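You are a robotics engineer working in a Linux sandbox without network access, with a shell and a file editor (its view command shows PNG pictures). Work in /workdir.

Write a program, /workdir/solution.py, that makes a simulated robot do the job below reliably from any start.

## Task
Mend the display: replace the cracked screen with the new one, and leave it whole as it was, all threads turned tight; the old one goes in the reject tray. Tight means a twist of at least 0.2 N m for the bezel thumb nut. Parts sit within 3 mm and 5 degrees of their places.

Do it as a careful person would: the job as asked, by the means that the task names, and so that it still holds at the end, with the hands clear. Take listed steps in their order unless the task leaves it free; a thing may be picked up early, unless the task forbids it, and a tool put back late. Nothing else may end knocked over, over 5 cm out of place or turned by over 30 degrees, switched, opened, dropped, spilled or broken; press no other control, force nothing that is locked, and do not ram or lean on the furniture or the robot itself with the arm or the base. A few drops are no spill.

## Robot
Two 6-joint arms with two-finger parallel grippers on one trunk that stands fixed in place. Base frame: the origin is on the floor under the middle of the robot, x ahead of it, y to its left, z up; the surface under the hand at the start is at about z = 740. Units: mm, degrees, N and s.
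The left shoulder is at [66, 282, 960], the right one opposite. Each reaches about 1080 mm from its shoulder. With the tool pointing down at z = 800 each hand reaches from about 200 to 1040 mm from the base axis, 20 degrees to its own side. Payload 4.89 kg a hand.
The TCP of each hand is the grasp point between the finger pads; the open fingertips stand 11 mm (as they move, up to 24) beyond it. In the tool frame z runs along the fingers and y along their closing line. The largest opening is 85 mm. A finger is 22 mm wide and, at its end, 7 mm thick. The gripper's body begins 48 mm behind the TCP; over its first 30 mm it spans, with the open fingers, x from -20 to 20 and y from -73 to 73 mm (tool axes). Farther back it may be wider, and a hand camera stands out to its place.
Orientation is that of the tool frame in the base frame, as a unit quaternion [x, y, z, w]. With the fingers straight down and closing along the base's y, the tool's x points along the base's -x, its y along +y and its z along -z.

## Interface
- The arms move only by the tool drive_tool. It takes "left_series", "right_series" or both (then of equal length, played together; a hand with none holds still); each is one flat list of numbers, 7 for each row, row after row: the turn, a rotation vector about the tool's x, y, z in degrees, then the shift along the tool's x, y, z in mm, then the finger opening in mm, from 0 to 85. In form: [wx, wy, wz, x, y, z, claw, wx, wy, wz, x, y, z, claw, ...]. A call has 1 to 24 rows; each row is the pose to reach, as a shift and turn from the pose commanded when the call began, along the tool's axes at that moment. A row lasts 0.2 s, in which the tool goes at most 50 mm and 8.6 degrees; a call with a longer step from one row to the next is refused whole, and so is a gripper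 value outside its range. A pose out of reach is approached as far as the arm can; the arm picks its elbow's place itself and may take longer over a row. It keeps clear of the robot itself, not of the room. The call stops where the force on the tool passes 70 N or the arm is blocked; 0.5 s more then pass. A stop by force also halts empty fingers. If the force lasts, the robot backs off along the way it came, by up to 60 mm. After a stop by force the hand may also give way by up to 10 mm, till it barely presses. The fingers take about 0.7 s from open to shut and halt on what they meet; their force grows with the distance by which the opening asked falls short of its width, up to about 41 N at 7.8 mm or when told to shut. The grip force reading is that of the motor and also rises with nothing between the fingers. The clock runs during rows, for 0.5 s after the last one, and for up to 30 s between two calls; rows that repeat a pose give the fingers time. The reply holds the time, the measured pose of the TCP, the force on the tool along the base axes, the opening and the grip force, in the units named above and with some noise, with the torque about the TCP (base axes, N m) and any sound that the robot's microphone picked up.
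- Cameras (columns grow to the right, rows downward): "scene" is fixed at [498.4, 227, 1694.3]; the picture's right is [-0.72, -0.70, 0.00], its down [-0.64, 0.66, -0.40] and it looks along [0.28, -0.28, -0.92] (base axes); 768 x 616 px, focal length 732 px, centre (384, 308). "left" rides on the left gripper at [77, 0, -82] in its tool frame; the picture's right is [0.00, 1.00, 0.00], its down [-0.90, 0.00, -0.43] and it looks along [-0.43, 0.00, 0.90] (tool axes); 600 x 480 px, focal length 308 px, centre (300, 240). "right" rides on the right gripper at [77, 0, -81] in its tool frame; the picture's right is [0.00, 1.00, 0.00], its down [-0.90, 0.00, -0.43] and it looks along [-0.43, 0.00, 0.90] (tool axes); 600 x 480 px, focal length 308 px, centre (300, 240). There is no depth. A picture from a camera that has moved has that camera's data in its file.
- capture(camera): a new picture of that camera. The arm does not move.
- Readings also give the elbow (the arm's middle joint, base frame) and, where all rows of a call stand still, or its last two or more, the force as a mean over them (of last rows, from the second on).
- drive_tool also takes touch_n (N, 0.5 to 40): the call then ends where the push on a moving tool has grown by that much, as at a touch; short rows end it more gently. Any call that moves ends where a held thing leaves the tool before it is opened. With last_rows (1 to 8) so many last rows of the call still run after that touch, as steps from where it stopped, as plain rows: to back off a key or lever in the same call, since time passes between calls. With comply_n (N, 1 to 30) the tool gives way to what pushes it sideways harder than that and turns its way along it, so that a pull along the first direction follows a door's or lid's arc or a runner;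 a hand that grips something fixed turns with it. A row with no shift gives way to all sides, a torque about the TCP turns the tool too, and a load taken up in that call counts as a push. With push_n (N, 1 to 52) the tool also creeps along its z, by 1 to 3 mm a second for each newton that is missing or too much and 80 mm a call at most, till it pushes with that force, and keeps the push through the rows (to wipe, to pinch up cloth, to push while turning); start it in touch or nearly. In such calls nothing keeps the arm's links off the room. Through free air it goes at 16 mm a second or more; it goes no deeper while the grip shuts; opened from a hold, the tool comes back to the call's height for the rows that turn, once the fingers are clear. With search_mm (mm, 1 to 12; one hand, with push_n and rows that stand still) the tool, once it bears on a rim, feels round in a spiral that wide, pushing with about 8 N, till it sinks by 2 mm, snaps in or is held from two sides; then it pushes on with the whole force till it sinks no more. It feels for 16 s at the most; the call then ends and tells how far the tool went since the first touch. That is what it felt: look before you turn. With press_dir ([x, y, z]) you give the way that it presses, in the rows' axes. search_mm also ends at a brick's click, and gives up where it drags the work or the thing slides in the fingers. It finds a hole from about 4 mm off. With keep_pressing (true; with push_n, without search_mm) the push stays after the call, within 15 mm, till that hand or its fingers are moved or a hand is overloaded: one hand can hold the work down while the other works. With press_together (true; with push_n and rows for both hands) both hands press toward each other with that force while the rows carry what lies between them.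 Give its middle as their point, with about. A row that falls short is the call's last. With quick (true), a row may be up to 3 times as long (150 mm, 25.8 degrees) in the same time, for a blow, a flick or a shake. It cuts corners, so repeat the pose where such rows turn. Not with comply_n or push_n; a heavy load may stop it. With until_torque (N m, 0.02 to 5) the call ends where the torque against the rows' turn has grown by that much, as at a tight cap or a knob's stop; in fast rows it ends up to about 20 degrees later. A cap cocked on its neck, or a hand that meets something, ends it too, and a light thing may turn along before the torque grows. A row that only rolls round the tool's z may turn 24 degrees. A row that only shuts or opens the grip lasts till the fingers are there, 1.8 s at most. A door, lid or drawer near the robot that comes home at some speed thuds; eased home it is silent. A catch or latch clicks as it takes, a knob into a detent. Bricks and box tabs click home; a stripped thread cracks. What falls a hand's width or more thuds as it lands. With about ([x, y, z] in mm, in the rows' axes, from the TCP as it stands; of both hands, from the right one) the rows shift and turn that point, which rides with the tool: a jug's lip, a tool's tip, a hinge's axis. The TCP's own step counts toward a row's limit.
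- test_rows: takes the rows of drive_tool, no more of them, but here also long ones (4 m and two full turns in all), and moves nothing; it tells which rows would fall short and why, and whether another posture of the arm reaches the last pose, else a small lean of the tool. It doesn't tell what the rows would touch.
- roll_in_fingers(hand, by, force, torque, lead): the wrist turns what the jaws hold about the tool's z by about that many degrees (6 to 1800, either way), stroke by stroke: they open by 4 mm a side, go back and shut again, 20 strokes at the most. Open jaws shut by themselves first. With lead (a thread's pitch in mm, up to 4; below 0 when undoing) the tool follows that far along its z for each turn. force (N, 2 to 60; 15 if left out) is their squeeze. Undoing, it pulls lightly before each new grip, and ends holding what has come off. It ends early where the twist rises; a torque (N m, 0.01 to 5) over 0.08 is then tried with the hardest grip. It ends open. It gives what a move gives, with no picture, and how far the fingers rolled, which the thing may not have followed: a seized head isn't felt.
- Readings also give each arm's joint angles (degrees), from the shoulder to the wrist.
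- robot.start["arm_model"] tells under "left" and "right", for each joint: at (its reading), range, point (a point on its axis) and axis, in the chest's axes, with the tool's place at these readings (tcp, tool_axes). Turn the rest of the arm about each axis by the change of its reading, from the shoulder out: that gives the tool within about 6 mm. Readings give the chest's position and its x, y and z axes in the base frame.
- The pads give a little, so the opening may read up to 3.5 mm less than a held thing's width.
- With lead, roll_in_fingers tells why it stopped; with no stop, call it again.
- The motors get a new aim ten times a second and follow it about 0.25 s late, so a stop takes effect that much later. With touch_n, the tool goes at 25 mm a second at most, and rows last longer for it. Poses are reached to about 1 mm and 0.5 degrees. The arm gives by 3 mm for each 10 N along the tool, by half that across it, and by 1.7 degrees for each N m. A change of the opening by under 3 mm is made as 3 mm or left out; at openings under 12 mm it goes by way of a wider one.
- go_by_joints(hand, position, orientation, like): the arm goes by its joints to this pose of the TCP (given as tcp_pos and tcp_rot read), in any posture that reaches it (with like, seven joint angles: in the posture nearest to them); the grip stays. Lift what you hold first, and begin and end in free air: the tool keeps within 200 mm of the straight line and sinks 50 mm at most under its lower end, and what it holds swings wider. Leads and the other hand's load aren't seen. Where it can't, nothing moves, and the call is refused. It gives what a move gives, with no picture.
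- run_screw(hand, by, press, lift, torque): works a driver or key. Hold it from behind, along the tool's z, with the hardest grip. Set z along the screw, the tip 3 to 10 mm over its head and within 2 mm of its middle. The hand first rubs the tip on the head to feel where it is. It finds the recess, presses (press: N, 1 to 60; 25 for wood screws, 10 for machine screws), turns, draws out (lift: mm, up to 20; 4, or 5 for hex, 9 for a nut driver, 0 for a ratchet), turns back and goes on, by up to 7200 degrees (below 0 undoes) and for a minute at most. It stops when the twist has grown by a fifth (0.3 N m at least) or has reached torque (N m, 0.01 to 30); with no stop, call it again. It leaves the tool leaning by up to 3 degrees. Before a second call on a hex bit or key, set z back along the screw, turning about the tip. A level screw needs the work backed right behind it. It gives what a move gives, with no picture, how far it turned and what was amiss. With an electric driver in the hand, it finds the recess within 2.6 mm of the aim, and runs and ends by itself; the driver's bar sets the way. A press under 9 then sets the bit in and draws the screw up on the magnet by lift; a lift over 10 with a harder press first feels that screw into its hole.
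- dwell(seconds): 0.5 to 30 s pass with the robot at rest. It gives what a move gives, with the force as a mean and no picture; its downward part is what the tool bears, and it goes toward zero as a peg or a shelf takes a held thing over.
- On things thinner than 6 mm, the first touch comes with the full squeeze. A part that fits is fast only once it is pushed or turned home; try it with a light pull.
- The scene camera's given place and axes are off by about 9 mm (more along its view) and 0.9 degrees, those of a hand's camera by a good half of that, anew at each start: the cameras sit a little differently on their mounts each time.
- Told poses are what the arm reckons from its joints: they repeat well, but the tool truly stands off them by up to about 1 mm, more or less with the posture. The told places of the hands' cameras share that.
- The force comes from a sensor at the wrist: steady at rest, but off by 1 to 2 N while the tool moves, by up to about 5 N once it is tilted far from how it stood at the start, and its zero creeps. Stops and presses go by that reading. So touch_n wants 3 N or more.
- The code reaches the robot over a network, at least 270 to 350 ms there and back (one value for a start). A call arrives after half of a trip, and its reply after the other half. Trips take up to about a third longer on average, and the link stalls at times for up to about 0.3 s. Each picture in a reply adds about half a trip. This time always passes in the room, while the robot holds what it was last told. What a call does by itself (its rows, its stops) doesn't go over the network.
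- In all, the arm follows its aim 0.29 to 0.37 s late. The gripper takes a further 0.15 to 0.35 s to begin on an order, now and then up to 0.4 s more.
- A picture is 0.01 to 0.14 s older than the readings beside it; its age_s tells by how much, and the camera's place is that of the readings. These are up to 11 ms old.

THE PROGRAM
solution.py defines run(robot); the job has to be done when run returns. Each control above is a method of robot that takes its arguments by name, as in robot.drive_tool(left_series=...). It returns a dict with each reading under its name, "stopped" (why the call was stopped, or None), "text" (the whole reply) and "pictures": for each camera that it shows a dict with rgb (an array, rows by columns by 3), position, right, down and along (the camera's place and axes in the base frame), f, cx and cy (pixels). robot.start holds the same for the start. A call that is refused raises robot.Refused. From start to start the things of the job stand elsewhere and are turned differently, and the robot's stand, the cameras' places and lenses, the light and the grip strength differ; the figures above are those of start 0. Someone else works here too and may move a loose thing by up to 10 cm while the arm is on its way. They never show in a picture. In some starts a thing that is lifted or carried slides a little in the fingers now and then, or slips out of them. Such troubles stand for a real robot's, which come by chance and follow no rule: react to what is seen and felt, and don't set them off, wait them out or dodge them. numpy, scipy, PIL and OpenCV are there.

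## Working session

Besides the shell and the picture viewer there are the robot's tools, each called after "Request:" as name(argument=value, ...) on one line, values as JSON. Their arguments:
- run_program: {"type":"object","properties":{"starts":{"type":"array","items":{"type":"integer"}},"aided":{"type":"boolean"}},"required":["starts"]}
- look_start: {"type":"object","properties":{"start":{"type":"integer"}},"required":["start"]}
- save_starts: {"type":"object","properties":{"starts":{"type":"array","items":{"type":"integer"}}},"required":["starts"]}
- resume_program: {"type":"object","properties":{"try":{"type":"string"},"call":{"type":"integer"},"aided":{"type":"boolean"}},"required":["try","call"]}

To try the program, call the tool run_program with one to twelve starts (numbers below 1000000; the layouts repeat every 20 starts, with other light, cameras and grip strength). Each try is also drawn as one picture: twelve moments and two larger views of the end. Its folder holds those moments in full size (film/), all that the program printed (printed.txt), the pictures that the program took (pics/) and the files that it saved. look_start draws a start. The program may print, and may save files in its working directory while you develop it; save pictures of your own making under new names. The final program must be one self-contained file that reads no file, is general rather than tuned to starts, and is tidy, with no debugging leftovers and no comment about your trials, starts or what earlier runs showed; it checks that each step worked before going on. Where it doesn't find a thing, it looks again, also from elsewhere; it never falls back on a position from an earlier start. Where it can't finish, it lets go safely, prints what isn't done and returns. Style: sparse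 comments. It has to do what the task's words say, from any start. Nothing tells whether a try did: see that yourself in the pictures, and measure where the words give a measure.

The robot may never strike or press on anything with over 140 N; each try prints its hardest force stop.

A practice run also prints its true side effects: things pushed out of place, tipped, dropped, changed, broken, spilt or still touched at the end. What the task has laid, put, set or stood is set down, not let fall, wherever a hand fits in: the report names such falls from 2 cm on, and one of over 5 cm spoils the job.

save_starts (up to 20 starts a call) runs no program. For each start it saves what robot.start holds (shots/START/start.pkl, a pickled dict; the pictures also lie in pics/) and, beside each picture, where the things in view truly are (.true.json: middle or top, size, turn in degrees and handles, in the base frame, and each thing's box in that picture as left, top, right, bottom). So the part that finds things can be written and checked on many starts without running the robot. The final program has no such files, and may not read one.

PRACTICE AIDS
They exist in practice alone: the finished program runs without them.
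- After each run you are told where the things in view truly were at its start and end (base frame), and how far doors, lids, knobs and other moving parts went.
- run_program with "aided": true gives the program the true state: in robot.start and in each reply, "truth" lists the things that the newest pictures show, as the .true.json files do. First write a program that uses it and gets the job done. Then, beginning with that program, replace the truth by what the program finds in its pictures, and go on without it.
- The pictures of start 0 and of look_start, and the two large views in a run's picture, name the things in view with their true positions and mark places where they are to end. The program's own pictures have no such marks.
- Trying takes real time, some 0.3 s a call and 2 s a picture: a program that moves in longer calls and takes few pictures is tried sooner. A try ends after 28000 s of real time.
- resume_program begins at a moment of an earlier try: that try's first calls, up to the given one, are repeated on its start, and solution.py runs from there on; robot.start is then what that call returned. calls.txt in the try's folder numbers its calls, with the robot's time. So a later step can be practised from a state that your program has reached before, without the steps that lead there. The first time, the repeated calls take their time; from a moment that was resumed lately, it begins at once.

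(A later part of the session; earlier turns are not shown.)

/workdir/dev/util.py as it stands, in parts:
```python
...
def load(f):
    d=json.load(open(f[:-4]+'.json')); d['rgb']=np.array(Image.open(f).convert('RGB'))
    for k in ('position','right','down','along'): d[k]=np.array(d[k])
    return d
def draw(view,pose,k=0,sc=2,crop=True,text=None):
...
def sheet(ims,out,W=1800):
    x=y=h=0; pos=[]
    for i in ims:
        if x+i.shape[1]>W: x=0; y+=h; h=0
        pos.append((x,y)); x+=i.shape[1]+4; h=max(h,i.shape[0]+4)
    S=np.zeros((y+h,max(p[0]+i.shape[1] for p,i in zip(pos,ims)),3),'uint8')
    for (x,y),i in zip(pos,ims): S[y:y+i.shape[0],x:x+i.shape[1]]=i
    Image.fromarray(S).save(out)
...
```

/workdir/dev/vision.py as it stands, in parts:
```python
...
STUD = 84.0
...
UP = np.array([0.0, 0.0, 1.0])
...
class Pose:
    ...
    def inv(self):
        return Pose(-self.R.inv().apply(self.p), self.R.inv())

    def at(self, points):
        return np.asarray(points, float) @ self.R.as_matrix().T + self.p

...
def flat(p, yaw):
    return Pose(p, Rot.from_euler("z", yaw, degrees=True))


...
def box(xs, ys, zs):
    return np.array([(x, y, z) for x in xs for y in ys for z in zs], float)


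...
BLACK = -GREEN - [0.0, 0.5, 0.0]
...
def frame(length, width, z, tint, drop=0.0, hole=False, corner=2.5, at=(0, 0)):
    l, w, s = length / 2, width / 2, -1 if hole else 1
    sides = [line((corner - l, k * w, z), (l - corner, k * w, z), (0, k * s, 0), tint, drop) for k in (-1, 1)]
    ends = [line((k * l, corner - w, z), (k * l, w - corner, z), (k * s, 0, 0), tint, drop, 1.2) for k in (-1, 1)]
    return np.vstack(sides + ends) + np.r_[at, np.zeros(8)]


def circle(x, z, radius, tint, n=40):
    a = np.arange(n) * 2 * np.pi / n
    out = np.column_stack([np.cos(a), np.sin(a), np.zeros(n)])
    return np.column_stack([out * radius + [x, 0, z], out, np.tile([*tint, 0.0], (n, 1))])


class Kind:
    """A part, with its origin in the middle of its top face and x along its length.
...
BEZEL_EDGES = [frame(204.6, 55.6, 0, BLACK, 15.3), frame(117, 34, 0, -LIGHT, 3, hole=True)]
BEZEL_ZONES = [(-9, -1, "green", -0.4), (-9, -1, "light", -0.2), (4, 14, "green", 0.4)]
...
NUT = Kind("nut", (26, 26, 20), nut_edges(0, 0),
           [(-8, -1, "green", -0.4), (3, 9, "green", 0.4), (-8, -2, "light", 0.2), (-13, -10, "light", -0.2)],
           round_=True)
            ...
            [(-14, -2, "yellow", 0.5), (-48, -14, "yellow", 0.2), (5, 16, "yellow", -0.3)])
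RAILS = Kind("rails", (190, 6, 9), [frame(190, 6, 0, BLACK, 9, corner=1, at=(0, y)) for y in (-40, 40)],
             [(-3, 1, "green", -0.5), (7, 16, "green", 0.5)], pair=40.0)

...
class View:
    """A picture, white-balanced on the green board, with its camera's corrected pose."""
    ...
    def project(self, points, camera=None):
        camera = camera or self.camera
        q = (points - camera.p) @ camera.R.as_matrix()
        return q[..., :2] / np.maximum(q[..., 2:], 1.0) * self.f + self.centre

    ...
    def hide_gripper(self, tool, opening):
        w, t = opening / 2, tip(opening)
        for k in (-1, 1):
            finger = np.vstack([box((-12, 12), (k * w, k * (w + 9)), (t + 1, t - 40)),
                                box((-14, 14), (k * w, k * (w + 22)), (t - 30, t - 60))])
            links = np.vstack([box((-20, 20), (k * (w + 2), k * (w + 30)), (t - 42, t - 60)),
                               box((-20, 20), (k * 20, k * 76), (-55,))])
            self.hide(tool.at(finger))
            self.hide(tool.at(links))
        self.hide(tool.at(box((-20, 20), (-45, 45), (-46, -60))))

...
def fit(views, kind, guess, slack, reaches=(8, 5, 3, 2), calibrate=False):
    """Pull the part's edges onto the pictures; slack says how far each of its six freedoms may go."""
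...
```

View /workdir/runs/006_start0/film.png

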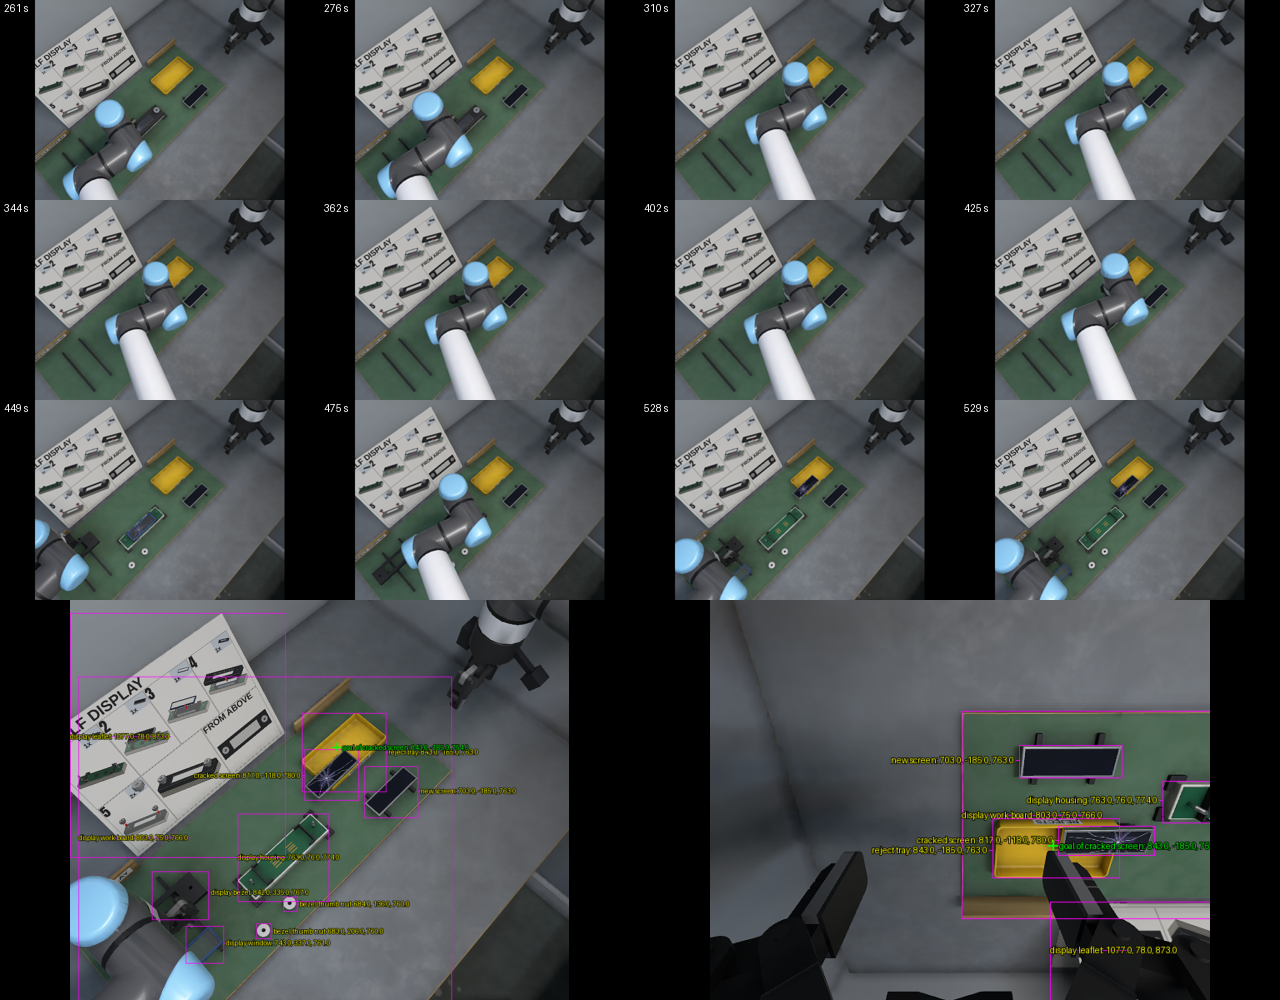

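```bash
cd /workdir; cat dev/mont.py; python dev/t7.py | head -14 | cut -c1-260
```

```text
import sys
from PIL import Image
out=sys.argv[1]; cols=int(sys.argv[2]); sc=float(sys.argv[3]); fs=sys.argv[4:]
ims=[Image.open(f).convert('RGB') for f in fs]
w,h=int(max(i.width for i in ims)*sc),int(max(i.height for i in ims)*sc)
W=Image.new('RGB',(cols*w,((len(ims)+cols-1)//cols)*h))
for k,i in enumerate(ims): W.paste(i.resize((int(i.width*sc),int(i.height*sc)),Image.LANCZOS),((k%cols)*w,(k//cols)*h))
W.save(out)
[ 76.34   0.25 -80.95] [-19.84 -19.99  88.38]
155 bezel 1.07 [0.72, 0.57, 0.54, 0.52] [0.6, 0.04, 0.32, 0.15] [844.0 334.0 776.0] yaw 91.00 tilt 0.00 sup 0.00 -> [843.4 334.3 776.1] yaw 89.89 tilt 0.28 sup 0.60 
150 bezel 0.66 [0.44, 0.4, 0.38, 0.19] [0.61, 0.0, 0.01, 0.06] [843.0 331.0 842.0] yaw 90.00 tilt 0.00 sup 0.00 -> [843.7 330.1 843.1] yaw 89.82 tilt 0.15 sup 0.61 
172 window 0.11 [0.71, 0.41, 0.38, 0.34] [1.0, 0.0, 0.0, 0.0] [743.0 336.0 764.0] yaw 91.00 tilt 0.00 sup 0.00 -> [743.7 335.8 763.7] yaw 89.99 tilt 0.14 sup 1.00 
166 window 0.24 [0.57, 0.3, 0.26, 0.05] [0.99, 0.02, 0.01, 0.08] [763.0 75.0 832.0] yaw 90.00 tilt 0.00 sup 0.00 -> [763.4 75.2 832.1] yaw 89.98 tilt 0.31 sup 0.99 
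192 screen 0.11 [0.79, 0.6, 0.58, 0.48] [1.0, 0.03, 0.07, 0.03] [703.0 -187.0 768.0] yaw 90.00 tilt 0.00 sup 0.00 -> [703.2 -186.3 767.8] yaw 89.76 tilt 0.33 sup 1.00 0.0
178 screen 0.42 [0.54, 0.37, 0.34, 0.22] [0.96, 0.09, 0.09, 0.1] [763.0 75.0 833.0] yaw 90.00 tilt 0.00 sup 0.00 -> [763.4 74.9 833.9] yaw 89.18 tilt 0.41 sup 0.96 0.08679593721144968
200 nut 0.02 [0.91, 0.72, 0.47, 0.43] [0.72, 1.0, 0.25, 0.25] [684.0 206.0 770.0] yaw 0.00 tilt 0.00 sup 0.00 -> [683.7 206.0 769.9] yaw 360.00 tilt 0.08 sup 0.72 
203 rails 0.42 [0.51, 0.46, 0.45, 0.4] [0.41, 0.12, 0.42, 0.0] [812.0 323.0 759.0] yaw 0.00 tilt 0.00 sup 0.00 -> [809.1 322.6 760.7] yaw 0.27 tilt 6.36 sup 0.41 
190 tray 0.1 [0.21, 0.2, 0.2, 0.19] [0.51, 0.4, 0.15, 0.4] [846.0 -182.0 776.0] yaw 90.00 tilt 0.00 sup 0.00 -> [843.2 -178.5 776.9] yaw 89.70 tilt 0.25 sup 0.51 
122 nut 0.01 [0.17, 0.13, -0.04, -0.1] [0.0, 0.0, 0.07, 0.0] [753.0 -3.0 848.0] yaw 0.00 tilt 0.00 sup 0.00 -> [750.1 -2.7 848.0] yaw 360.00 tilt 0.00 sup 0.00 
194 stud 0.02 [0.71, -9.0, -9.0, -9.0] [0.93, 0.2, 0.2, 0.2] [764.5 159.5 798.0] yaw 0.00 tilt 0.00 sup 0.00 -> [764.3 159.4 798.0] yaw 0.00 tilt 0.00 sup 0.93 
150 rails 0.43 [0.41, 0.38, 0.38, 0.35] [0.67, 0.17, 0.33, 0.06] [814.0 325.0 759.0] yaw 0.00 tilt 0.00 sup 0.00 -> [813.0 328.1 770.6] yaw 359.89 tilt 6.29 sup 0.67 
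0  | scene 0.69 0.58 [-23.   3.] 90 | left 0.66 0.66 [-11.  15.] 90 | right 0.51 0.50 [ -5. -31.] 87
```

View /workdir/pics/a.png

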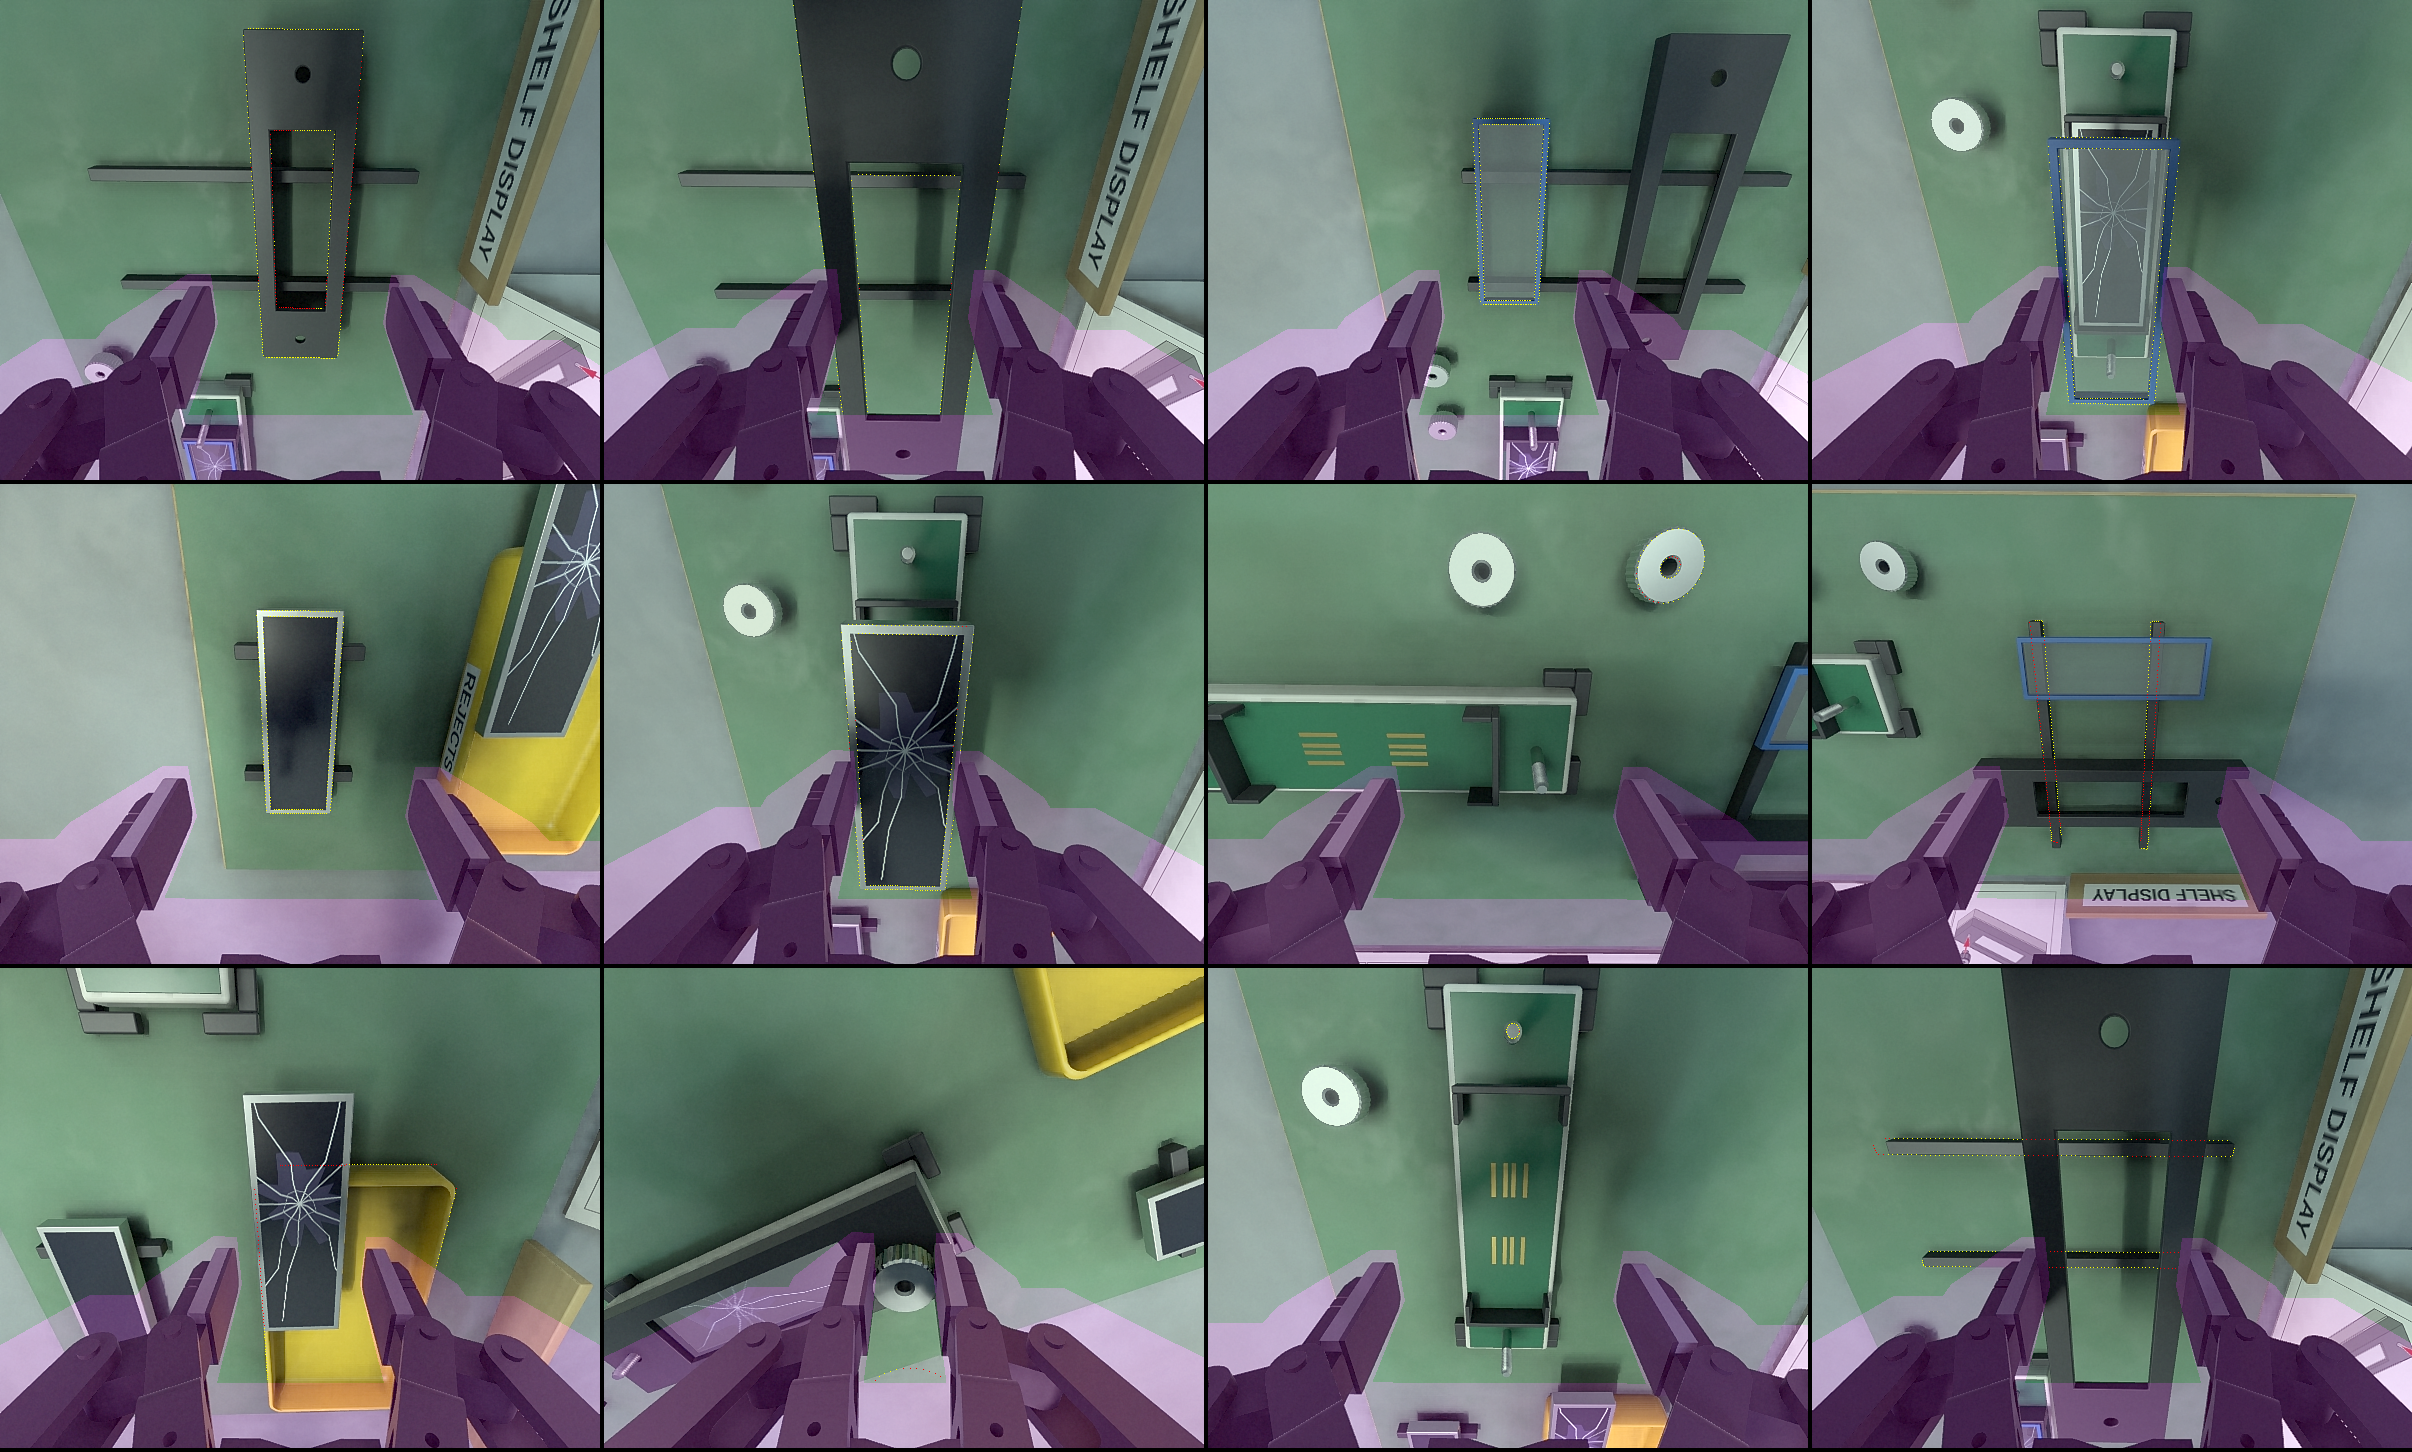

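```bash
cd /workdir; cat > dev/t8.py <<'E'
import sys,time,pickle; sys.path.insert(0,'dev')
from vision import *; from util import *
np.set_printoptions(suppress=True,precision=2)
d=pickle.load(open('shots/0/start.pkl','rb'))
mount=Pose(d['left_tcp_pos'],Rot.from_quat(d['left_tcp_rot'])).inv()*View(d['pictures']['left']).told
m=np.load('dev/m0.npy')
P='runs/006_start0/pics/%03d_left.png'
def back(v,px,z):
    r=v.camera.R.apply([*((np.array(px)-v.centre)/v.f),1]); return v.camera.p+r*(z-v.camera.p[2])/r[2]
v=View(load(P%155),m)
for px in [(88,168),(88,180),(419,171),(419,182),(121,275),(121,285)]: print(px,back(v,px,759),back(v,px,750))
v=View(load(P%203),m)
ims=[]
for pair in (34,35,36,37,38):
  for w in (6,8):
    K=Kind("rails", (190, 6, 9), [frame(190, w, 0, BLACK, 9, corner=1, at=(0, y)) for y in (-pair, pair)])
    vs=[View(load(P%k),m) for k in (155,172,203,150)]
    f=fit(vs,K,flat((813,335,759),0),(6,6,.1,.1,.1,2))
    print(pair,w,sp(f),f.dbg[2].sum())
# gripper body in picture
for k in (155,150,122):
    v=View(load(P%k),m); tool=v.told*mount.inv()
    for x in (20,30,37.5):
        print(x,[ (z,v.project(tool.at([[x,0,z]]))[0].round()) for z in (-46,-48,-55,-60,-70)])
    break
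E
python dev/t8.py
```

```text
(88, 168) [714.68 368.45 759.  ] [708.46 366.35 750.  ]
(88, 180) [712.49 361.07 759.  ] [706.16 358.62 750.  ]
(419, 171) [914.4  367.62 759.  ] [917.88 365.49 750.  ]
(419, 182) [915.58 360.86 759.  ] [919.11 358.39 750.  ]
(121, 275) [715.54 292.33 759.  ] [709.36 286.54 750.  ]
(121, 285) [713.39 283.78 759.  ] [707.11 277.57 750.  ]
34 6 [809.9 336.8 759.0] yaw 359.79 tilt 0.01 sup 0.11 225
34 8 [810.1 333.7 759.0] yaw 2.52 tilt 0.02 sup 0.12 175
35 6 [809.9 335.8 759.0] yaw 359.79 tilt 0.01 sup 0.11 224
35 8 [809.9 336.8 759.0] yaw 359.80 tilt 0.00 sup 0.07 194
36 6 [816.3 334.8 759.0] yaw 359.81 tilt 0.01 sup 0.16 227
36 8 [816.4 335.7 759.0] yaw 359.82 tilt 0.02 sup 0.15 205
37 6 [815.7 333.8 759.0] yaw 359.78 tilt 0.04 sup 0.19 246
37 8 [815.9 334.8 759.0] yaw 359.79 tilt 0.04 sup 0.17 227
38 6 [814.9 330.6 759.0] yaw 1.44 tilt 0.06 sup 0.16 212
38 8 [816.1 329.3 758.9] yaw 359.83 tilt 0.07 sup 0.24 320
20 [(-46, array([301., 415.])), (-48, array([301., 425.])), (-55, array([302., 466.])), (-60, array([302., 502.])), (-70, array([302., 601.]))]
30 [(-46, array([302., 378.])), (-48, array([302., 388.])), (-55, array([302., 428.])), (-60, array([302., 464.])), (-70, array([303., 565.]))]
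37.5 [(-46, array([302., 346.])), (-48, array([302., 356.])), (-55, array([302., 394.])), (-60, array([303., 429.])), (-70, array([303., 530.]))]
```

```bash
cd /workdir; python - <<'E'
s=open('dev/vision.py').read()
s=s.replace("box((-20, 20), (-45, 45), (-46, -60))","box((-20, 20), (-45, 45), (-55, -62))")
s=s.replace('''RAILS = Kind("rails", (190, 6, 9), [frame(190, 6, 0, BLACK, 9, corner=1, at=(0, y)) for y in (-40, 40)],
             [(-3, 1, "green", -0.5), (7, 16, "green", 0.5)], pair=40.0)''','''RAILS = Kind("rails", (200, 8, 9), [frame(200, 8, 0, BLACK, 9, corner=1, at=(0, y)) for y in (-38, 38)],
             [(-4, 0, "green", -0.5), (7, 16, "green", 0.5)], pair=38.0)''')
open('dev/vision.py','w').write(s)
E
cat > dev/t8.py <<'E'
import sys,time,pickle; sys.path.insert(0,'dev')
from vision import *; from util import *
np.set_printoptions(suppress=True,precision=2)
d=pickle.load(open('shots/0/start.pkl','rb'))
mount=Pose(d['left_tcp_pos'],Rot.from_quat(d['left_tcp_rot'])).inv()*View(d['pictures']['left']).told
m=np.load('dev/m0.npy')
P='runs/006_start0/pics/%03d_left.png'
ims=[]
vs=[View(load(P%k),m) for k in (155,172,203,150)]
for L in (198,200,202):
 for pair in (37,37.5,38,38.5):
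  for w in (7,8,9):
    K=Kind("rails", (190, 6, 9), [frame(L, w, 0, BLACK, 9, corner=1, at=(0, y)) for y in (-pair, pair)])
    f=fit(vs,K,flat((813,326,759),0),(6,6,.1,.1,.1,2))
    if f.dbg[2].sum()>400: print(L,pair,w,sp(f),f.dbg[2].sum())
v=View(load(P%150),m); v.hide_gripper(v.told*mount.inv(),55)
for r,dz in ((4.1,0),(4.0,0),(3.9,0)):
  K=Kind("bezel", (204, 55, 17), BEZEL_EDGES+[circle(k*STUD,dz,r,-BLACK*0,32) for k in (-1,1)], BEZEL_ZONES)
  for dy in (-3,0,3):
    f=fit([v],K,flat((843,335+dy,842),90),(3,3,3,2,2,2)); print(r,sp(f))
ims.append(draw(v,f,sc=2,crop=False))
v=View(load(P%122),m); tool=v.told*mount.inv(); v.hide_gripper(tool,26); print(sp(tool))
f=fit([v],NUT,flat(tool.p-UP*9.6,0),(3,3,3,1,1,.01)); print(sp(f), tool.inv().at(f.p))
ims.append(draw(v,f,sc=6))
sheet(ims,'pics/a.png',W=2420)
E
python dev/t8.py
```

```text
198 37 7 [813.1 327.3 758.9] yaw 359.73 tilt 0.25 sup 0.41 661
198 37 8 [813.1 327.1 758.9] yaw 359.75 tilt 0.18 sup 0.40 584
198 37.5 7 [814.3 326.6 759.0] yaw 359.63 tilt 0.14 sup 0.35 497
198 37.5 8 [813.0 326.5 759.1] yaw 359.73 tilt 0.03 sup 0.41 562
198 37.5 9 [812.8 326.5 759.0] yaw 359.92 tilt 0.08 sup 0.31 437
198 38 7 [815.2 325.9 759.1] yaw 359.76 tilt 0.06 sup 0.44 594
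198 38 8 [813.0 326.0 759.2] yaw 359.73 tilt 0.12 sup 0.46 630
198 38 9 [813.0 325.6 759.1] yaw 359.74 tilt 0.18 sup 0.32 451
198 38.5 7 [812.7 325.5 759.0] yaw 359.77 tilt 0.14 sup 0.43 580
198 38.5 8 [812.7 325.5 759.1] yaw 359.72 tilt 0.02 sup 0.48 660
198 38.5 9 [812.8 325.2 759.1] yaw 359.73 tilt 0.10 sup 0.38 532
200 37 7 [814.2 327.3 758.9] yaw 359.71 tilt 0.27 sup 0.49 679
200 37 8 [814.2 327.1 758.9] yaw 359.74 tilt 0.21 sup 0.44 613
200 37 9 [814.2 327.6 758.9] yaw 359.73 tilt 0.23 sup 0.28 413
200 37.5 7 [814.2 326.5 759.0] yaw 359.78 tilt 0.13 sup 0.38 545
200 37.5 8 [814.2 326.5 759.1] yaw 359.72 tilt 0.00 sup 0.41 592
200 37.5 9 [814.2 326.2 759.1] yaw 359.70 tilt 0.05 sup 0.30 444
200 38 7 [814.1 325.9 759.1] yaw 359.77 tilt 0.04 sup 0.44 627
200 38 8 [814.1 326.0 759.2] yaw 359.71 tilt 0.10 sup 0.46 660
200 38 9 [814.2 325.6 759.2] yaw 359.71 tilt 0.16 sup 0.31 470
200 38.5 7 [814.1 325.5 759.1] yaw 359.72 tilt 0.15 sup 0.43 626
200 38.5 8 [814.1 325.5 759.1] yaw 359.71 tilt 0.04 sup 0.49 702
200 38.5 9 [814.1 325.2 759.1] yaw 359.69 tilt 0.09 sup 0.38 555
202 37 7 [814.3 327.3 758.8] yaw 359.70 tilt 0.20 sup 0.46 676
202 37 8 [814.3 327.1 758.8] yaw 359.74 tilt 0.15 sup 0.44 622
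202 37 9 [814.3 327.6 758.7] yaw 359.76 tilt 0.19 sup 0.28 410
202 37.5 7 [814.2 326.6 758.9] yaw 359.69 tilt 0.14 sup 0.37 521
202 37.5 8 [814.3 326.5 759.0] yaw 359.72 tilt 0.05 sup 0.41 574
202 37.5 9 [814.4 326.4 758.9] yaw 359.86 tilt 0.12 sup 0.30 445
202 38 7 [814.3 325.9 759.0] yaw 359.80 tilt 0.01 sup 0.44 616
202 38 8 [814.4 326.0 759.0] yaw 359.72 tilt 0.16 sup 0.45 638
202 38 9 [814.4 325.6 759.0] yaw 359.74 tilt 0.21 sup 0.31 459
202 38.5 7 [814.3 325.5 758.9] yaw 359.76 tilt 0.13 sup 0.43 609
202 38.5 8 [814.3 325.5 758.9] yaw 359.71 tilt 0.02 sup 0.48 680
202 38.5 9 [814.3 325.2 759.0] yaw 359.71 tilt 0.13 sup 0.37 542
4.1 [843.6 333.7 843.2] yaw 89.84 tilt 0.81 sup 0.81
4.1 [843.6 333.7 843.2] yaw 89.84 tilt 0.82 sup 0.81
4.1 [843.8 338.8 842.8] yaw 89.86 tilt 0.14 sup 0.12
4.0 [843.7 333.7 843.2] yaw 89.83 tilt 0.41 sup 0.85
4.0 [843.7 333.7 843.2] yaw 89.83 tilt 0.42 sup 0.85
4.0 [843.8 338.0 842.8] yaw 89.86 tilt 0.17 sup 0.08
3.9 [843.8 333.7 843.2] yaw 89.81 tilt 0.23 sup 0.84
3.9 [843.7 333.7 843.2] yaw 89.81 tilt 0.22 sup 0.85
3.9 [843.7 339.0 842.9] yaw 89.85 tilt 0.53 sup 0.10
[764.7 -8.9 822.7] yaw 333.59 tilt 0.64 sup 0.00
[763.7 -8.5 815.8] yaw 0.00 tilt 0.25 sup 0.71 [-1.08 -0.01  6.9 ]
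```

View /workdir/pics/a.png

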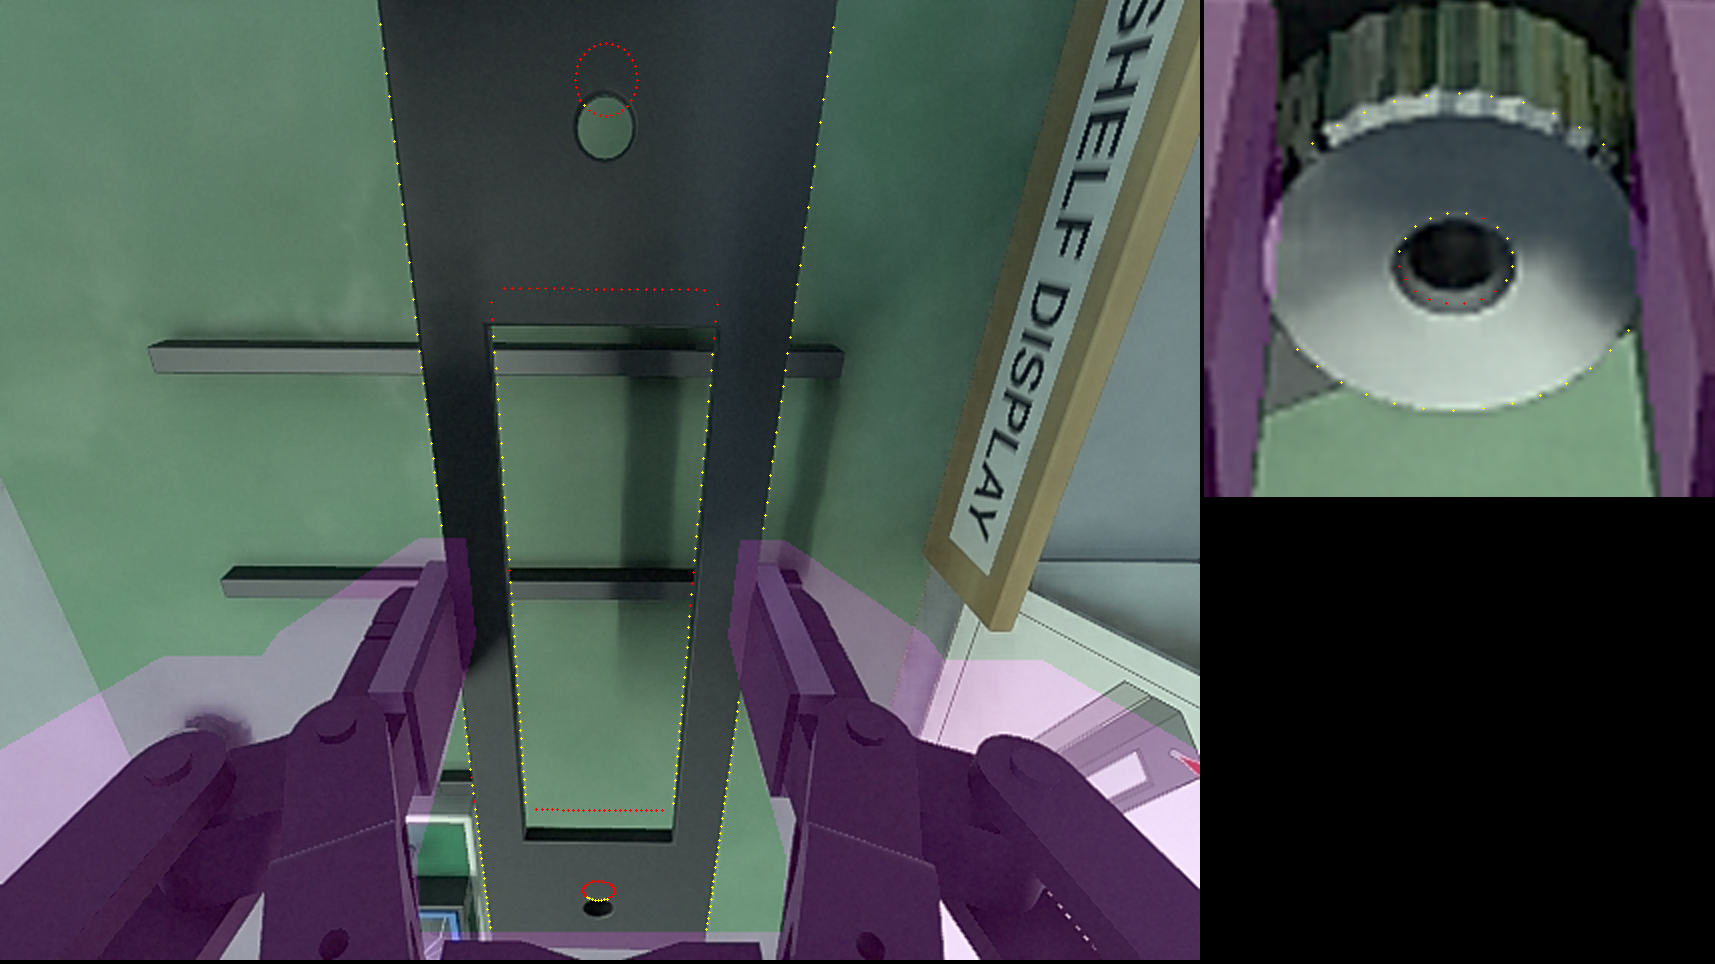

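```bash
cd /workdir; cut -c1-110 runs/007_start0/printed.txt | head -56; cat runs/006_start0/printed.txt | sed -n 1,12p | cut -c1-220
```

```text
 3.8 step [  65.4 -236.3 -156. ] err [-0.2 -0.4 -0.1] [-0.16 -0.   -0.  ]
 5.3 step [  0.   0. -40.] err [ 0.  -0.3  0.1] [-0.24 -0.08 -0.  ]
 6.6 step [0.3 0.  0. ] err [-0.4 -0.2  0.2] [-0.24 -0.08 -0.  ]
 7.8 step [0.3 0.  0. ] err [-0.7 -0.2  0.2] [-0.24 -0.08 -0.  ]
 9.1 step [0.3 0.  0. ] err [ 0.2 -0.1  0. ] [-0.24 -0.08 -0.  ]
 10.3 step [0.3 0.  0. ] err [-0.1 -0.2  0.1] [-0.24 -0.08 -0.  ]
 11.7 step [-0.3  0.   0. ] err [ 0.2 -0.2  0. ] [-0.24 -0.08 -0.  ]
 12.9 step [-0.3  0.   0. ] err [ 0.5 -0.2  0. ] [-0.24 -0.08 -0.  ]
 14.1 step [-0.3  0.   0. ] err [ 0.8 -0.2  0. ] [-0.24 -0.08 -0.  ]
 15.4 step [-0.3  0.   0. ] err [-0.5 -0.3  0.1] [-0.24 -0.08 -0.  ]
 16.7 step [1. 0. 0.] err [ 0.1 -0.1  0.1] [-0.24 -0.08 -0.  ]
 17.9 step [-1.  0.  0.] err [-0.1 -0.3  0.3] [-0.24 -0.08 -0.  ]
 19.2 step [0.  0.3 0. ] err [-0.2 -0.5  0.2] [-0.24 -0.08 -0.  ]
 20.4 step [0.  0.3 0. ] err [ 0.3 -0.1  0. ] [-0.24 -0.08 -0.  ]
 21.7 step [0.  0.3 0. ] err [ 0.4 -0.4  0. ] [-0.24 -0.08 -0.  ]
 23.0 step [0.  0.3 0. ] err [-0.5 -0.1  0.3] [-0.24 -0.08 -0.  ]
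 24.2 step [ 0.  -0.3  0. ] err [-0.6  0.2  0.3] [-0.24 -0.08 -0.  ]
 25.4 step [ 0.  -0.3  0. ] err [ 0.3 -0.3 -0.1] [-0.24 -0.08 -0.  ]
 26.7 step [ 0.  -0.3  0. ] err [0.3 0.1 0. ] [-0.24 -0.08 -0.  ]
 27.9 step [ 0.  -0.3  0. ] err [-0.1 -0.4  0.2] [-0.24 -0.08 -0.  ]
 29.2 step [0. 1. 0.] err [ 0.4 -0.6 -0.1] [-0.24 -0.08 -0.  ]
 30.5 step [ 0. -1.  0.] err [-0.3 -0.4  0.2] [-0.24 -0.08 -0.  ]
 31.7 step [0.  0.  0.3] err [-0.3 -0.4 -0.1] [-0.24 -0.08 -0.  ]
 33.0 step [0.  0.  0.3] err [-0.3 -0.4 -0.4] [-0.24 -0.08 -0.  ]
 34.3 step [0.  0.  0.3] err [-0.5 -0.3  0. ] [-0.24 -0.08 -0.  ]
 35.5 step [0.  0.  0.3] err [-0.5 -0.3 -0.3] [-0.24 -0.08 -0.  ]
 36.9 step [ 0.   0.  -0.3] err [-0.5 -0.3  0. ] [-0.24 -0.08 -0.  ]
 38.2 step [ 0.   0.  -0.3] err [-0.5 -0.3  0.3] [-0.24 -0.08 -0.  ]
 39.4 step [ 0.   0.  -0.3] err [-0.4 -0.3 -0.2] [-0.24 -0.08 -0.  ]
 40.7 step [ 0.   0.  -0.3] err [-0.4 -0.3  0.1] [-0.24 -0.08 -0.  ]
 42.0 step [0. 0. 1.] err [-0.4 -0.5  0.1] [-0.24 -0.08 -0.  ]
 43.3 step [ 0.  0. -1.] err [-0.3 -0.5  0.2] [-0.24 -0.08 -0.  ]
yaw 44.6 step [0. 0. 0.] err [-0.3 -0.4  0.3] [-0.24 -0.08 -0.2 ]
yaw 45.9 step [0. 0. 0.] err [-0.3 -0.5  0.3] [-0.24 -0.08  0.09]
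yaw 47.2 step [0. 0. 0.] err [-0.3 -0.5  0.3] [-0.24 -0.08 -0.11]
yaw 48.4 step [0. 0. 0.] err [-0.3 -0.5  0.3] [-0.24 -0.08  0.09]
yaw 49.7 step [0. 0. 0.] err [-0.3 -0.5  0.3] [-0.24 -0.08  0.29]
yaw 50.9 step [0. 0. 0.] err [-0.3 -0.5  0.3] [-0.24 -0.08 -0.  ]
dn 52.4 step [ 0.  0. -5.] err [-0.2 -0.4  0.3] [-0.24 -0.08 -0.  ]
dn 53.8 step [ 0.  0. -5.] err [0.4 0.2 0.4] [-0.24 -0.08 -0.  ]
dn 55.3 step [ 0.  0. -5.] err [-0.2 -0.2  0.3] [-0.24 -0.08 -0.  ]
dn 56.7 step [ 0.  0. -5.] err [-0.1 -0.2 -0.2] [-0.24 -0.08 -0.  ]
dn touch 58.1 step [ 0.  0. -5.] err [-0.1 -0.3  0.3] [-0.24 -0.08 -0.  ]
dn touch 59.6 step [ 0.  0. -5.] err [ 0.1 -0.7  0.4] [-0.24 -0.08 -0.  ]
dn touch 61.1 step [ 0.  0. -5.] err [-0.1 -0.3 -0.2] [-0.24 -0.08 -0.  ]
big 62.6 step [ 0. 40. 20.] err [-0.6 -0.4 -0.6] [-0.32 -0.16 -0.  ]
still 63.9 step [0. 0. 0.] err [-0.5 -0.3 -0.1] [-0.24 -0.08 -0.  ]
big hold 66.0 step [  0. -40.   0.] err [-0.1 -0.3 -0.2] [-0.24 -0.08 -0.  ]
slow 68.7 step [  0.   0. -20.] err [-0.1 -0.5  0.2] [-0.24 -0.08 -0.  ]
big 70.2 step [ 0. 40. 20.] err [-0.3 -0.8 -0.7] [-0.32 -0.16 -0.  ]
still 71.4 step [0. 0. 0.] err [-0.1 -0.9 -0.6] [-0.24 -0.08 -0.  ]
big hold 73.5 step [  0. -40.   0.] err [-0.2  0.2  0.1] [-0.24 -0.08 -0.  ]
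slow 76.2 step [  0.   0. -20.] err [0.1 0.2 0.3] [-0.24 -0.08 -0.  ]
real 78.37086296081543 19:47:01
pull left t 399.9 [763.3  -9.1 821.7] [ -0.16   0.63 153.65] F [ 0.4 -2.3 -2.3] M [-0.35  0.01  0.02] open 25.7 40.8 None []
[0.33, -2.49, -2.29]
pull left t 401.9 [763.1  -8.7 822.7] [ -0.16   0.79 153.65] F [-0.1 -2.6 -2.4] M [-0.36 -0.05  0.03] open 25.7 41.8 None []
[-0.08, -2.55, -2.36]
     bezel thumb nut [762.0, -7.0, 804.0] 113.0 1 [794.0, 814.0]
     display housing [763.0, 76.0, 776.0] -91.0 1 [750.0, 801.0]
 left t 403.9 [763.5  -9.5 819.8] [ -0.16  -0.   153.51] F [ 0.7 -2.7 -0.7] M [-0.09  0.06  0.05] open 25.7 40.9 None []
back left t 409.7 [763.4  -8.2 819.8] [  -0.16   -0.16 -158.32] F [0.1 0.6 0. ] M [-0.08  0.    0.  ] open 37.9 0.0 None []
turned left t 415.4 [763.2  -9.  820.6] [ -0.32   0.32 153.51] F [ 1.4 -2.1  0.2] M [-0.14 -0.04  0.01] open 25.9 40.3 None []
pull left t 417.3 [763.8  -8.7 822.5] [ -0.32   0.32 153.4 ] F [ 0.3 -1.2 -0.2] M [-0.15  0.04 -0.01] open 25.9 40.9 None []
[0.22, -1.49, -0.12]
pull left t 419.1 [762.9  -8.5 823.8] [ -0.32   0.47 153.4 ] F [ 0.7 -2.3 -1.1] M [-0.15  0.01  0.  ] open 25.9 40.5 None []
```

```bash
cd /workdir; python - <<'E'
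import pickle,numpy as np
for s in (0,1,7,14):
    d=pickle.load(open(f'shots/{s}/start.pkl','rb'))
    if s==0:
        print(list(d)); print(d['arm_model']['left'])
    print(d['chest position'],d['chest axes'],d['left_tcp_pos'],d['right_tcp_pos'],d['left_joint angles'],d['right_joint angles'])
E
grep -n "roll\|turned\|Mz" runs/00[45]_start0/printed.txt | head -20 | cut -c1-330
```

```text
['stopped', 'text', 'clock', 'left_tcp_pos', 'left_tcp_rot', 'left_wrist_force', 'left_moment', 'left_opening', 'left_grasp_force', 'left_joint angles', 'left_elbow', 'right_tcp_pos', 'right_tcp_rot', 'right_wrist_force', 'right_moment', 'right_opening', 'right_grasp_force', 'right_joint angles', 'right_elbow', 'chest position', 'chest axes', 'pictures', 'arm_model']
{'at': [-2.34, 18.23, 0.0, 81.45, 99.76, 89.96, -2.43], 'range': [[-170.0, 170.0], [-95.0, 112.0], [0.0, 0.0], [2.0, 164.0], [-66.0, 273.0], [-170.0, 170.0], [-175.0, 175.0]], 'point': [[60.0, 420.0, 0.0], [65.6, 282.1, 0.0], [65.6, 282.1, 0.0], [193.1, 418.4, 403.7], [579.2, 434.2, 337.8], [584.4, 307.3, 337.8], [684.5, 311.3, 237.9]], 'axis': [[0.0, 0.0, -1.0], [-0.0408, 0.9992, 0.0], [0.0, 0.0, 0.0], [-0.0408, 0.9992, 0.0], [0.0408, -0.9992, 0.0], [0.9992, 0.0408, 0.0014], [-0.0015, 0.0007, 1.0]], 'slides': [False, False, False, False, False, False, False], 'tcp': [684.7, 311.2, 95.9], 'tool_axes': [[-1.0, 0.0016, -0.0015], [0.0016, 1.0, -0.0007], [0.0015, -0.0007, -1.0]]}
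[0.2, -0.0, 959.9] [[1.0, 0.0, 0.0], [0.0, 1.0, 0.0], [0.0, 0.0, 1.0]] [684.6, 311.3, 1056.0] [683.2, -204.4, 1005.1] [-2.3, 18.2, 0.0, 81.4, 99.8, 90.0, -2.4] [7.4, 23.3, 0.0, 82.0, 105.2, 90.0, 7.4]
[-0.0, 0.0, 960.0] [[1.0, 0.0004, 0.0], [-0.0004, 1.0, 0.0], [0.0, 0.0, 1.0]] [540.6, 147.1, 1057.6] [687.8, -329.6, 1002.5] [15.6, 7.2, 0.0, 94.9, 102.0, 90.0, 15.6] [-4.0, 20.0, 0.0, 87.1, 107.0, 90.0, -4.0]
[0.2, 0.0, 960.0] [[1.0, 0.0, 0.0], [0.0, 1.0, 0.0], [0.0, 0.0, 1.0]] [562.7, 303.9, 993.8] [507.5, -237.2, 1054.9] [-2.1, 4.7, 0.0, 107.4, 112.2, 90.0, -2.0] [6.1, -2.4, 0.0, 105.4, 103.0, 90.0, 6.1]
[0.0, 0.1, 960.0] [[1.0, 0.0, 0.0], [0.0, 1.0, 0.0], [0.0, 0.0, 1.0]] [622.2, 181.9, 1077.0] [570.4, -237.9, 1007.2] [10.3, 14.6, 0.0, 83.0, 97.6, 90.0, 10.3] [5.3, 7.6, 0.0, 102.1, 109.6, 90.0, 5.4]
runs/004_start0/printed.txt:19:clock: 116.8 | left_tcp_pos: [762.8, 158.4, 816.6] | left_tcp_rot: [0.002, 1.0, -0.005, 0.0] | left_wrist_force: [-0.4, -0.2, 0.1] | left_mean force: [-0.24, -0.07, 0.04] | left_moment: [0.02, -0.06, 0.0] | left_opening: 38.4 | left_grasp_force: 0.1 | fingers rolled: -720.0 | strokes: 6
runs/004_start0/printed.txt:20:dict_keys(['stopped', 'text', 'clock', 'left_tcp_pos', 'left_tcp_rot', 'left_wrist_force', 'left_mean force', 'left_moment', 'left_opening', 'left_grasp_force', 'left_joint angles', 'left_elbow', 'right_tcp_pos', 'right_tcp_rot', 'right_wrist_force', 'right_mean force', 'right_moment', 'right_openi
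runs/004_start0/printed.txt:22:clock: 188.5 | left_tcp_pos: [763.5, 159.0, 819.4] | left_tcp_rot: [0.002, 1.0, -0.008, 0.003] | left_wrist_force: [0.0, 0.4, 0.2] | left_mean force: [-0.24, 0.5, -0.27] | left_moment: [-0.06, -0.03, 0.0] | left_opening: 38.9 | left_grasp_force: 0.2 | fingers rolled: -720.0 | strokes: 6
runs/004_start0/printed.txt:23:dict_keys(['stopped', 'text', 'clock', 'left_tcp_pos', 'left_tcp_rot', 'left_wrist_force', 'left_mean force', 'left_moment', 'left_opening', 'left_grasp_force', 'left_joint angles', 'left_elbow', 'right_tcp_pos', 'right_tcp_rot', 'right_wrist_force', 'right_mean force', 'right_moment', 'right_openi
runs/004_start0/printed.txt:25:clock: 260.2 | left_tcp_pos: [763.9, 158.7, 822.9] | left_tcp_rot: [0.005, 1.0, -0.01, 0.003] | left_wrist_force: [-0.4, -0.3, -0.4] | left_mean force: [-0.29, -0.12, -0.48] | left_moment: [0.03, -0.09, 0.0] | left_opening: 38.9 | left_grasp_force: 0.1 | fingers rolled: -720.0 | strokes: 6
runs/004_start0/printed.txt:26:dict_keys(['stopped', 'text', 'clock', 'left_tcp_pos', 'left_tcp_rot', 'left_wrist_force', 'left_mean force', 'left_moment', 'left_opening', 'left_grasp_force', 'left_joint angles', 'left_elbow', 'right_tcp_pos', 'right_tcp_rot', 'right_wrist_force', 'right_mean force', 'right_moment', 'right_openi
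runs/004_start0/printed.txt:28:clock: 270.3 | left_tcp_pos: [764.0, 158.8, 828.2] | left_tcp_rot: [0.938, -0.346, 0.008, 0.009] | left_wrist_force: [0.7, 0.5, -0.8] | left_moment: [-0.08, 0.08, -0.02] | left_opening: 25.9 | left_grasp_force: 41.1 | fingers rolled: -140.0 | strokes: 2 | stopped: it has come off its thread and is 
runs/004_start0/printed.txt:29:dict_keys(['stopped', 'text', 'clock', 'left_tcp_pos', 'left_tcp_rot', 'left_wrist_force', 'left_moment', 'left_opening', 'left_grasp_force', 'left_joint angles', 'left_elbow', 'right_tcp_pos', 'right_tcp_rot', 'right_wrist_force', 'right_moment', 'right_opening', 'right_grasp_force', 'right_joint 
runs/005_start0/printed.txt:18:turned left t 309.9 [763.7  -8.8 814.3] [ -0.32  -0.   153.29] F [-0.7 -1.   0.4] M [-0.11 -0.07 -0.03] open 25.9 41.2 None []
runs/005_start0/printed.txt:25:turned left t 324.3 [763.3  -9.1 815.5] [ -0.32  -0.   153.51] F [ 1.2 -3.6 -0.4] M [-0.1   0.05 -0.02] open 25.2 40.5 None []
runs/005_start0/printed.txt:32:turned left t 338.4 [763.6  -9.3 816.8] [ -0.32  -0.   153.29] F [ 1.1 -2.8  0.2] M [-0.11  0.09 -0.02] open 25.7 40.8 None []
runs/005_start0/printed.txt:39:turned left t 352.9 [763.3  -9.5 817.4] [ -0.16  -0.   153.65] F [ 1.  -2.  -0.2] M [-0.05  0.03 -0.04] open 25.7 40.3 None []
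runs/005_start0/printed.txt:46:turned left t 367.8 [763.6  -9.2 818.4] [ -0.16   0.32 153.4 ] F [ 0.6 -2.9 -0.4] M [-0.01  0.   -0.02] open 25.2 41.0 None []
runs/005_start0/printed.txt:53:turned left t 382.1 [763.3  -9.6 818.7] [ -0.16  -0.   153.4 ] F [ 1.  -1.9 -0.1] M [-0.1   0.05 -0.02] open 25.9 40.9 None []
runs/005_start0/printed.txt:60:turned left t 396.2 [763.9  -9.5 819.7] [ -0.16   0.16 153.4 ] F [ 0.5 -2.2  0.1] M [-0.05 -0.01 -0.02] open 25.7 40.3 None []
```

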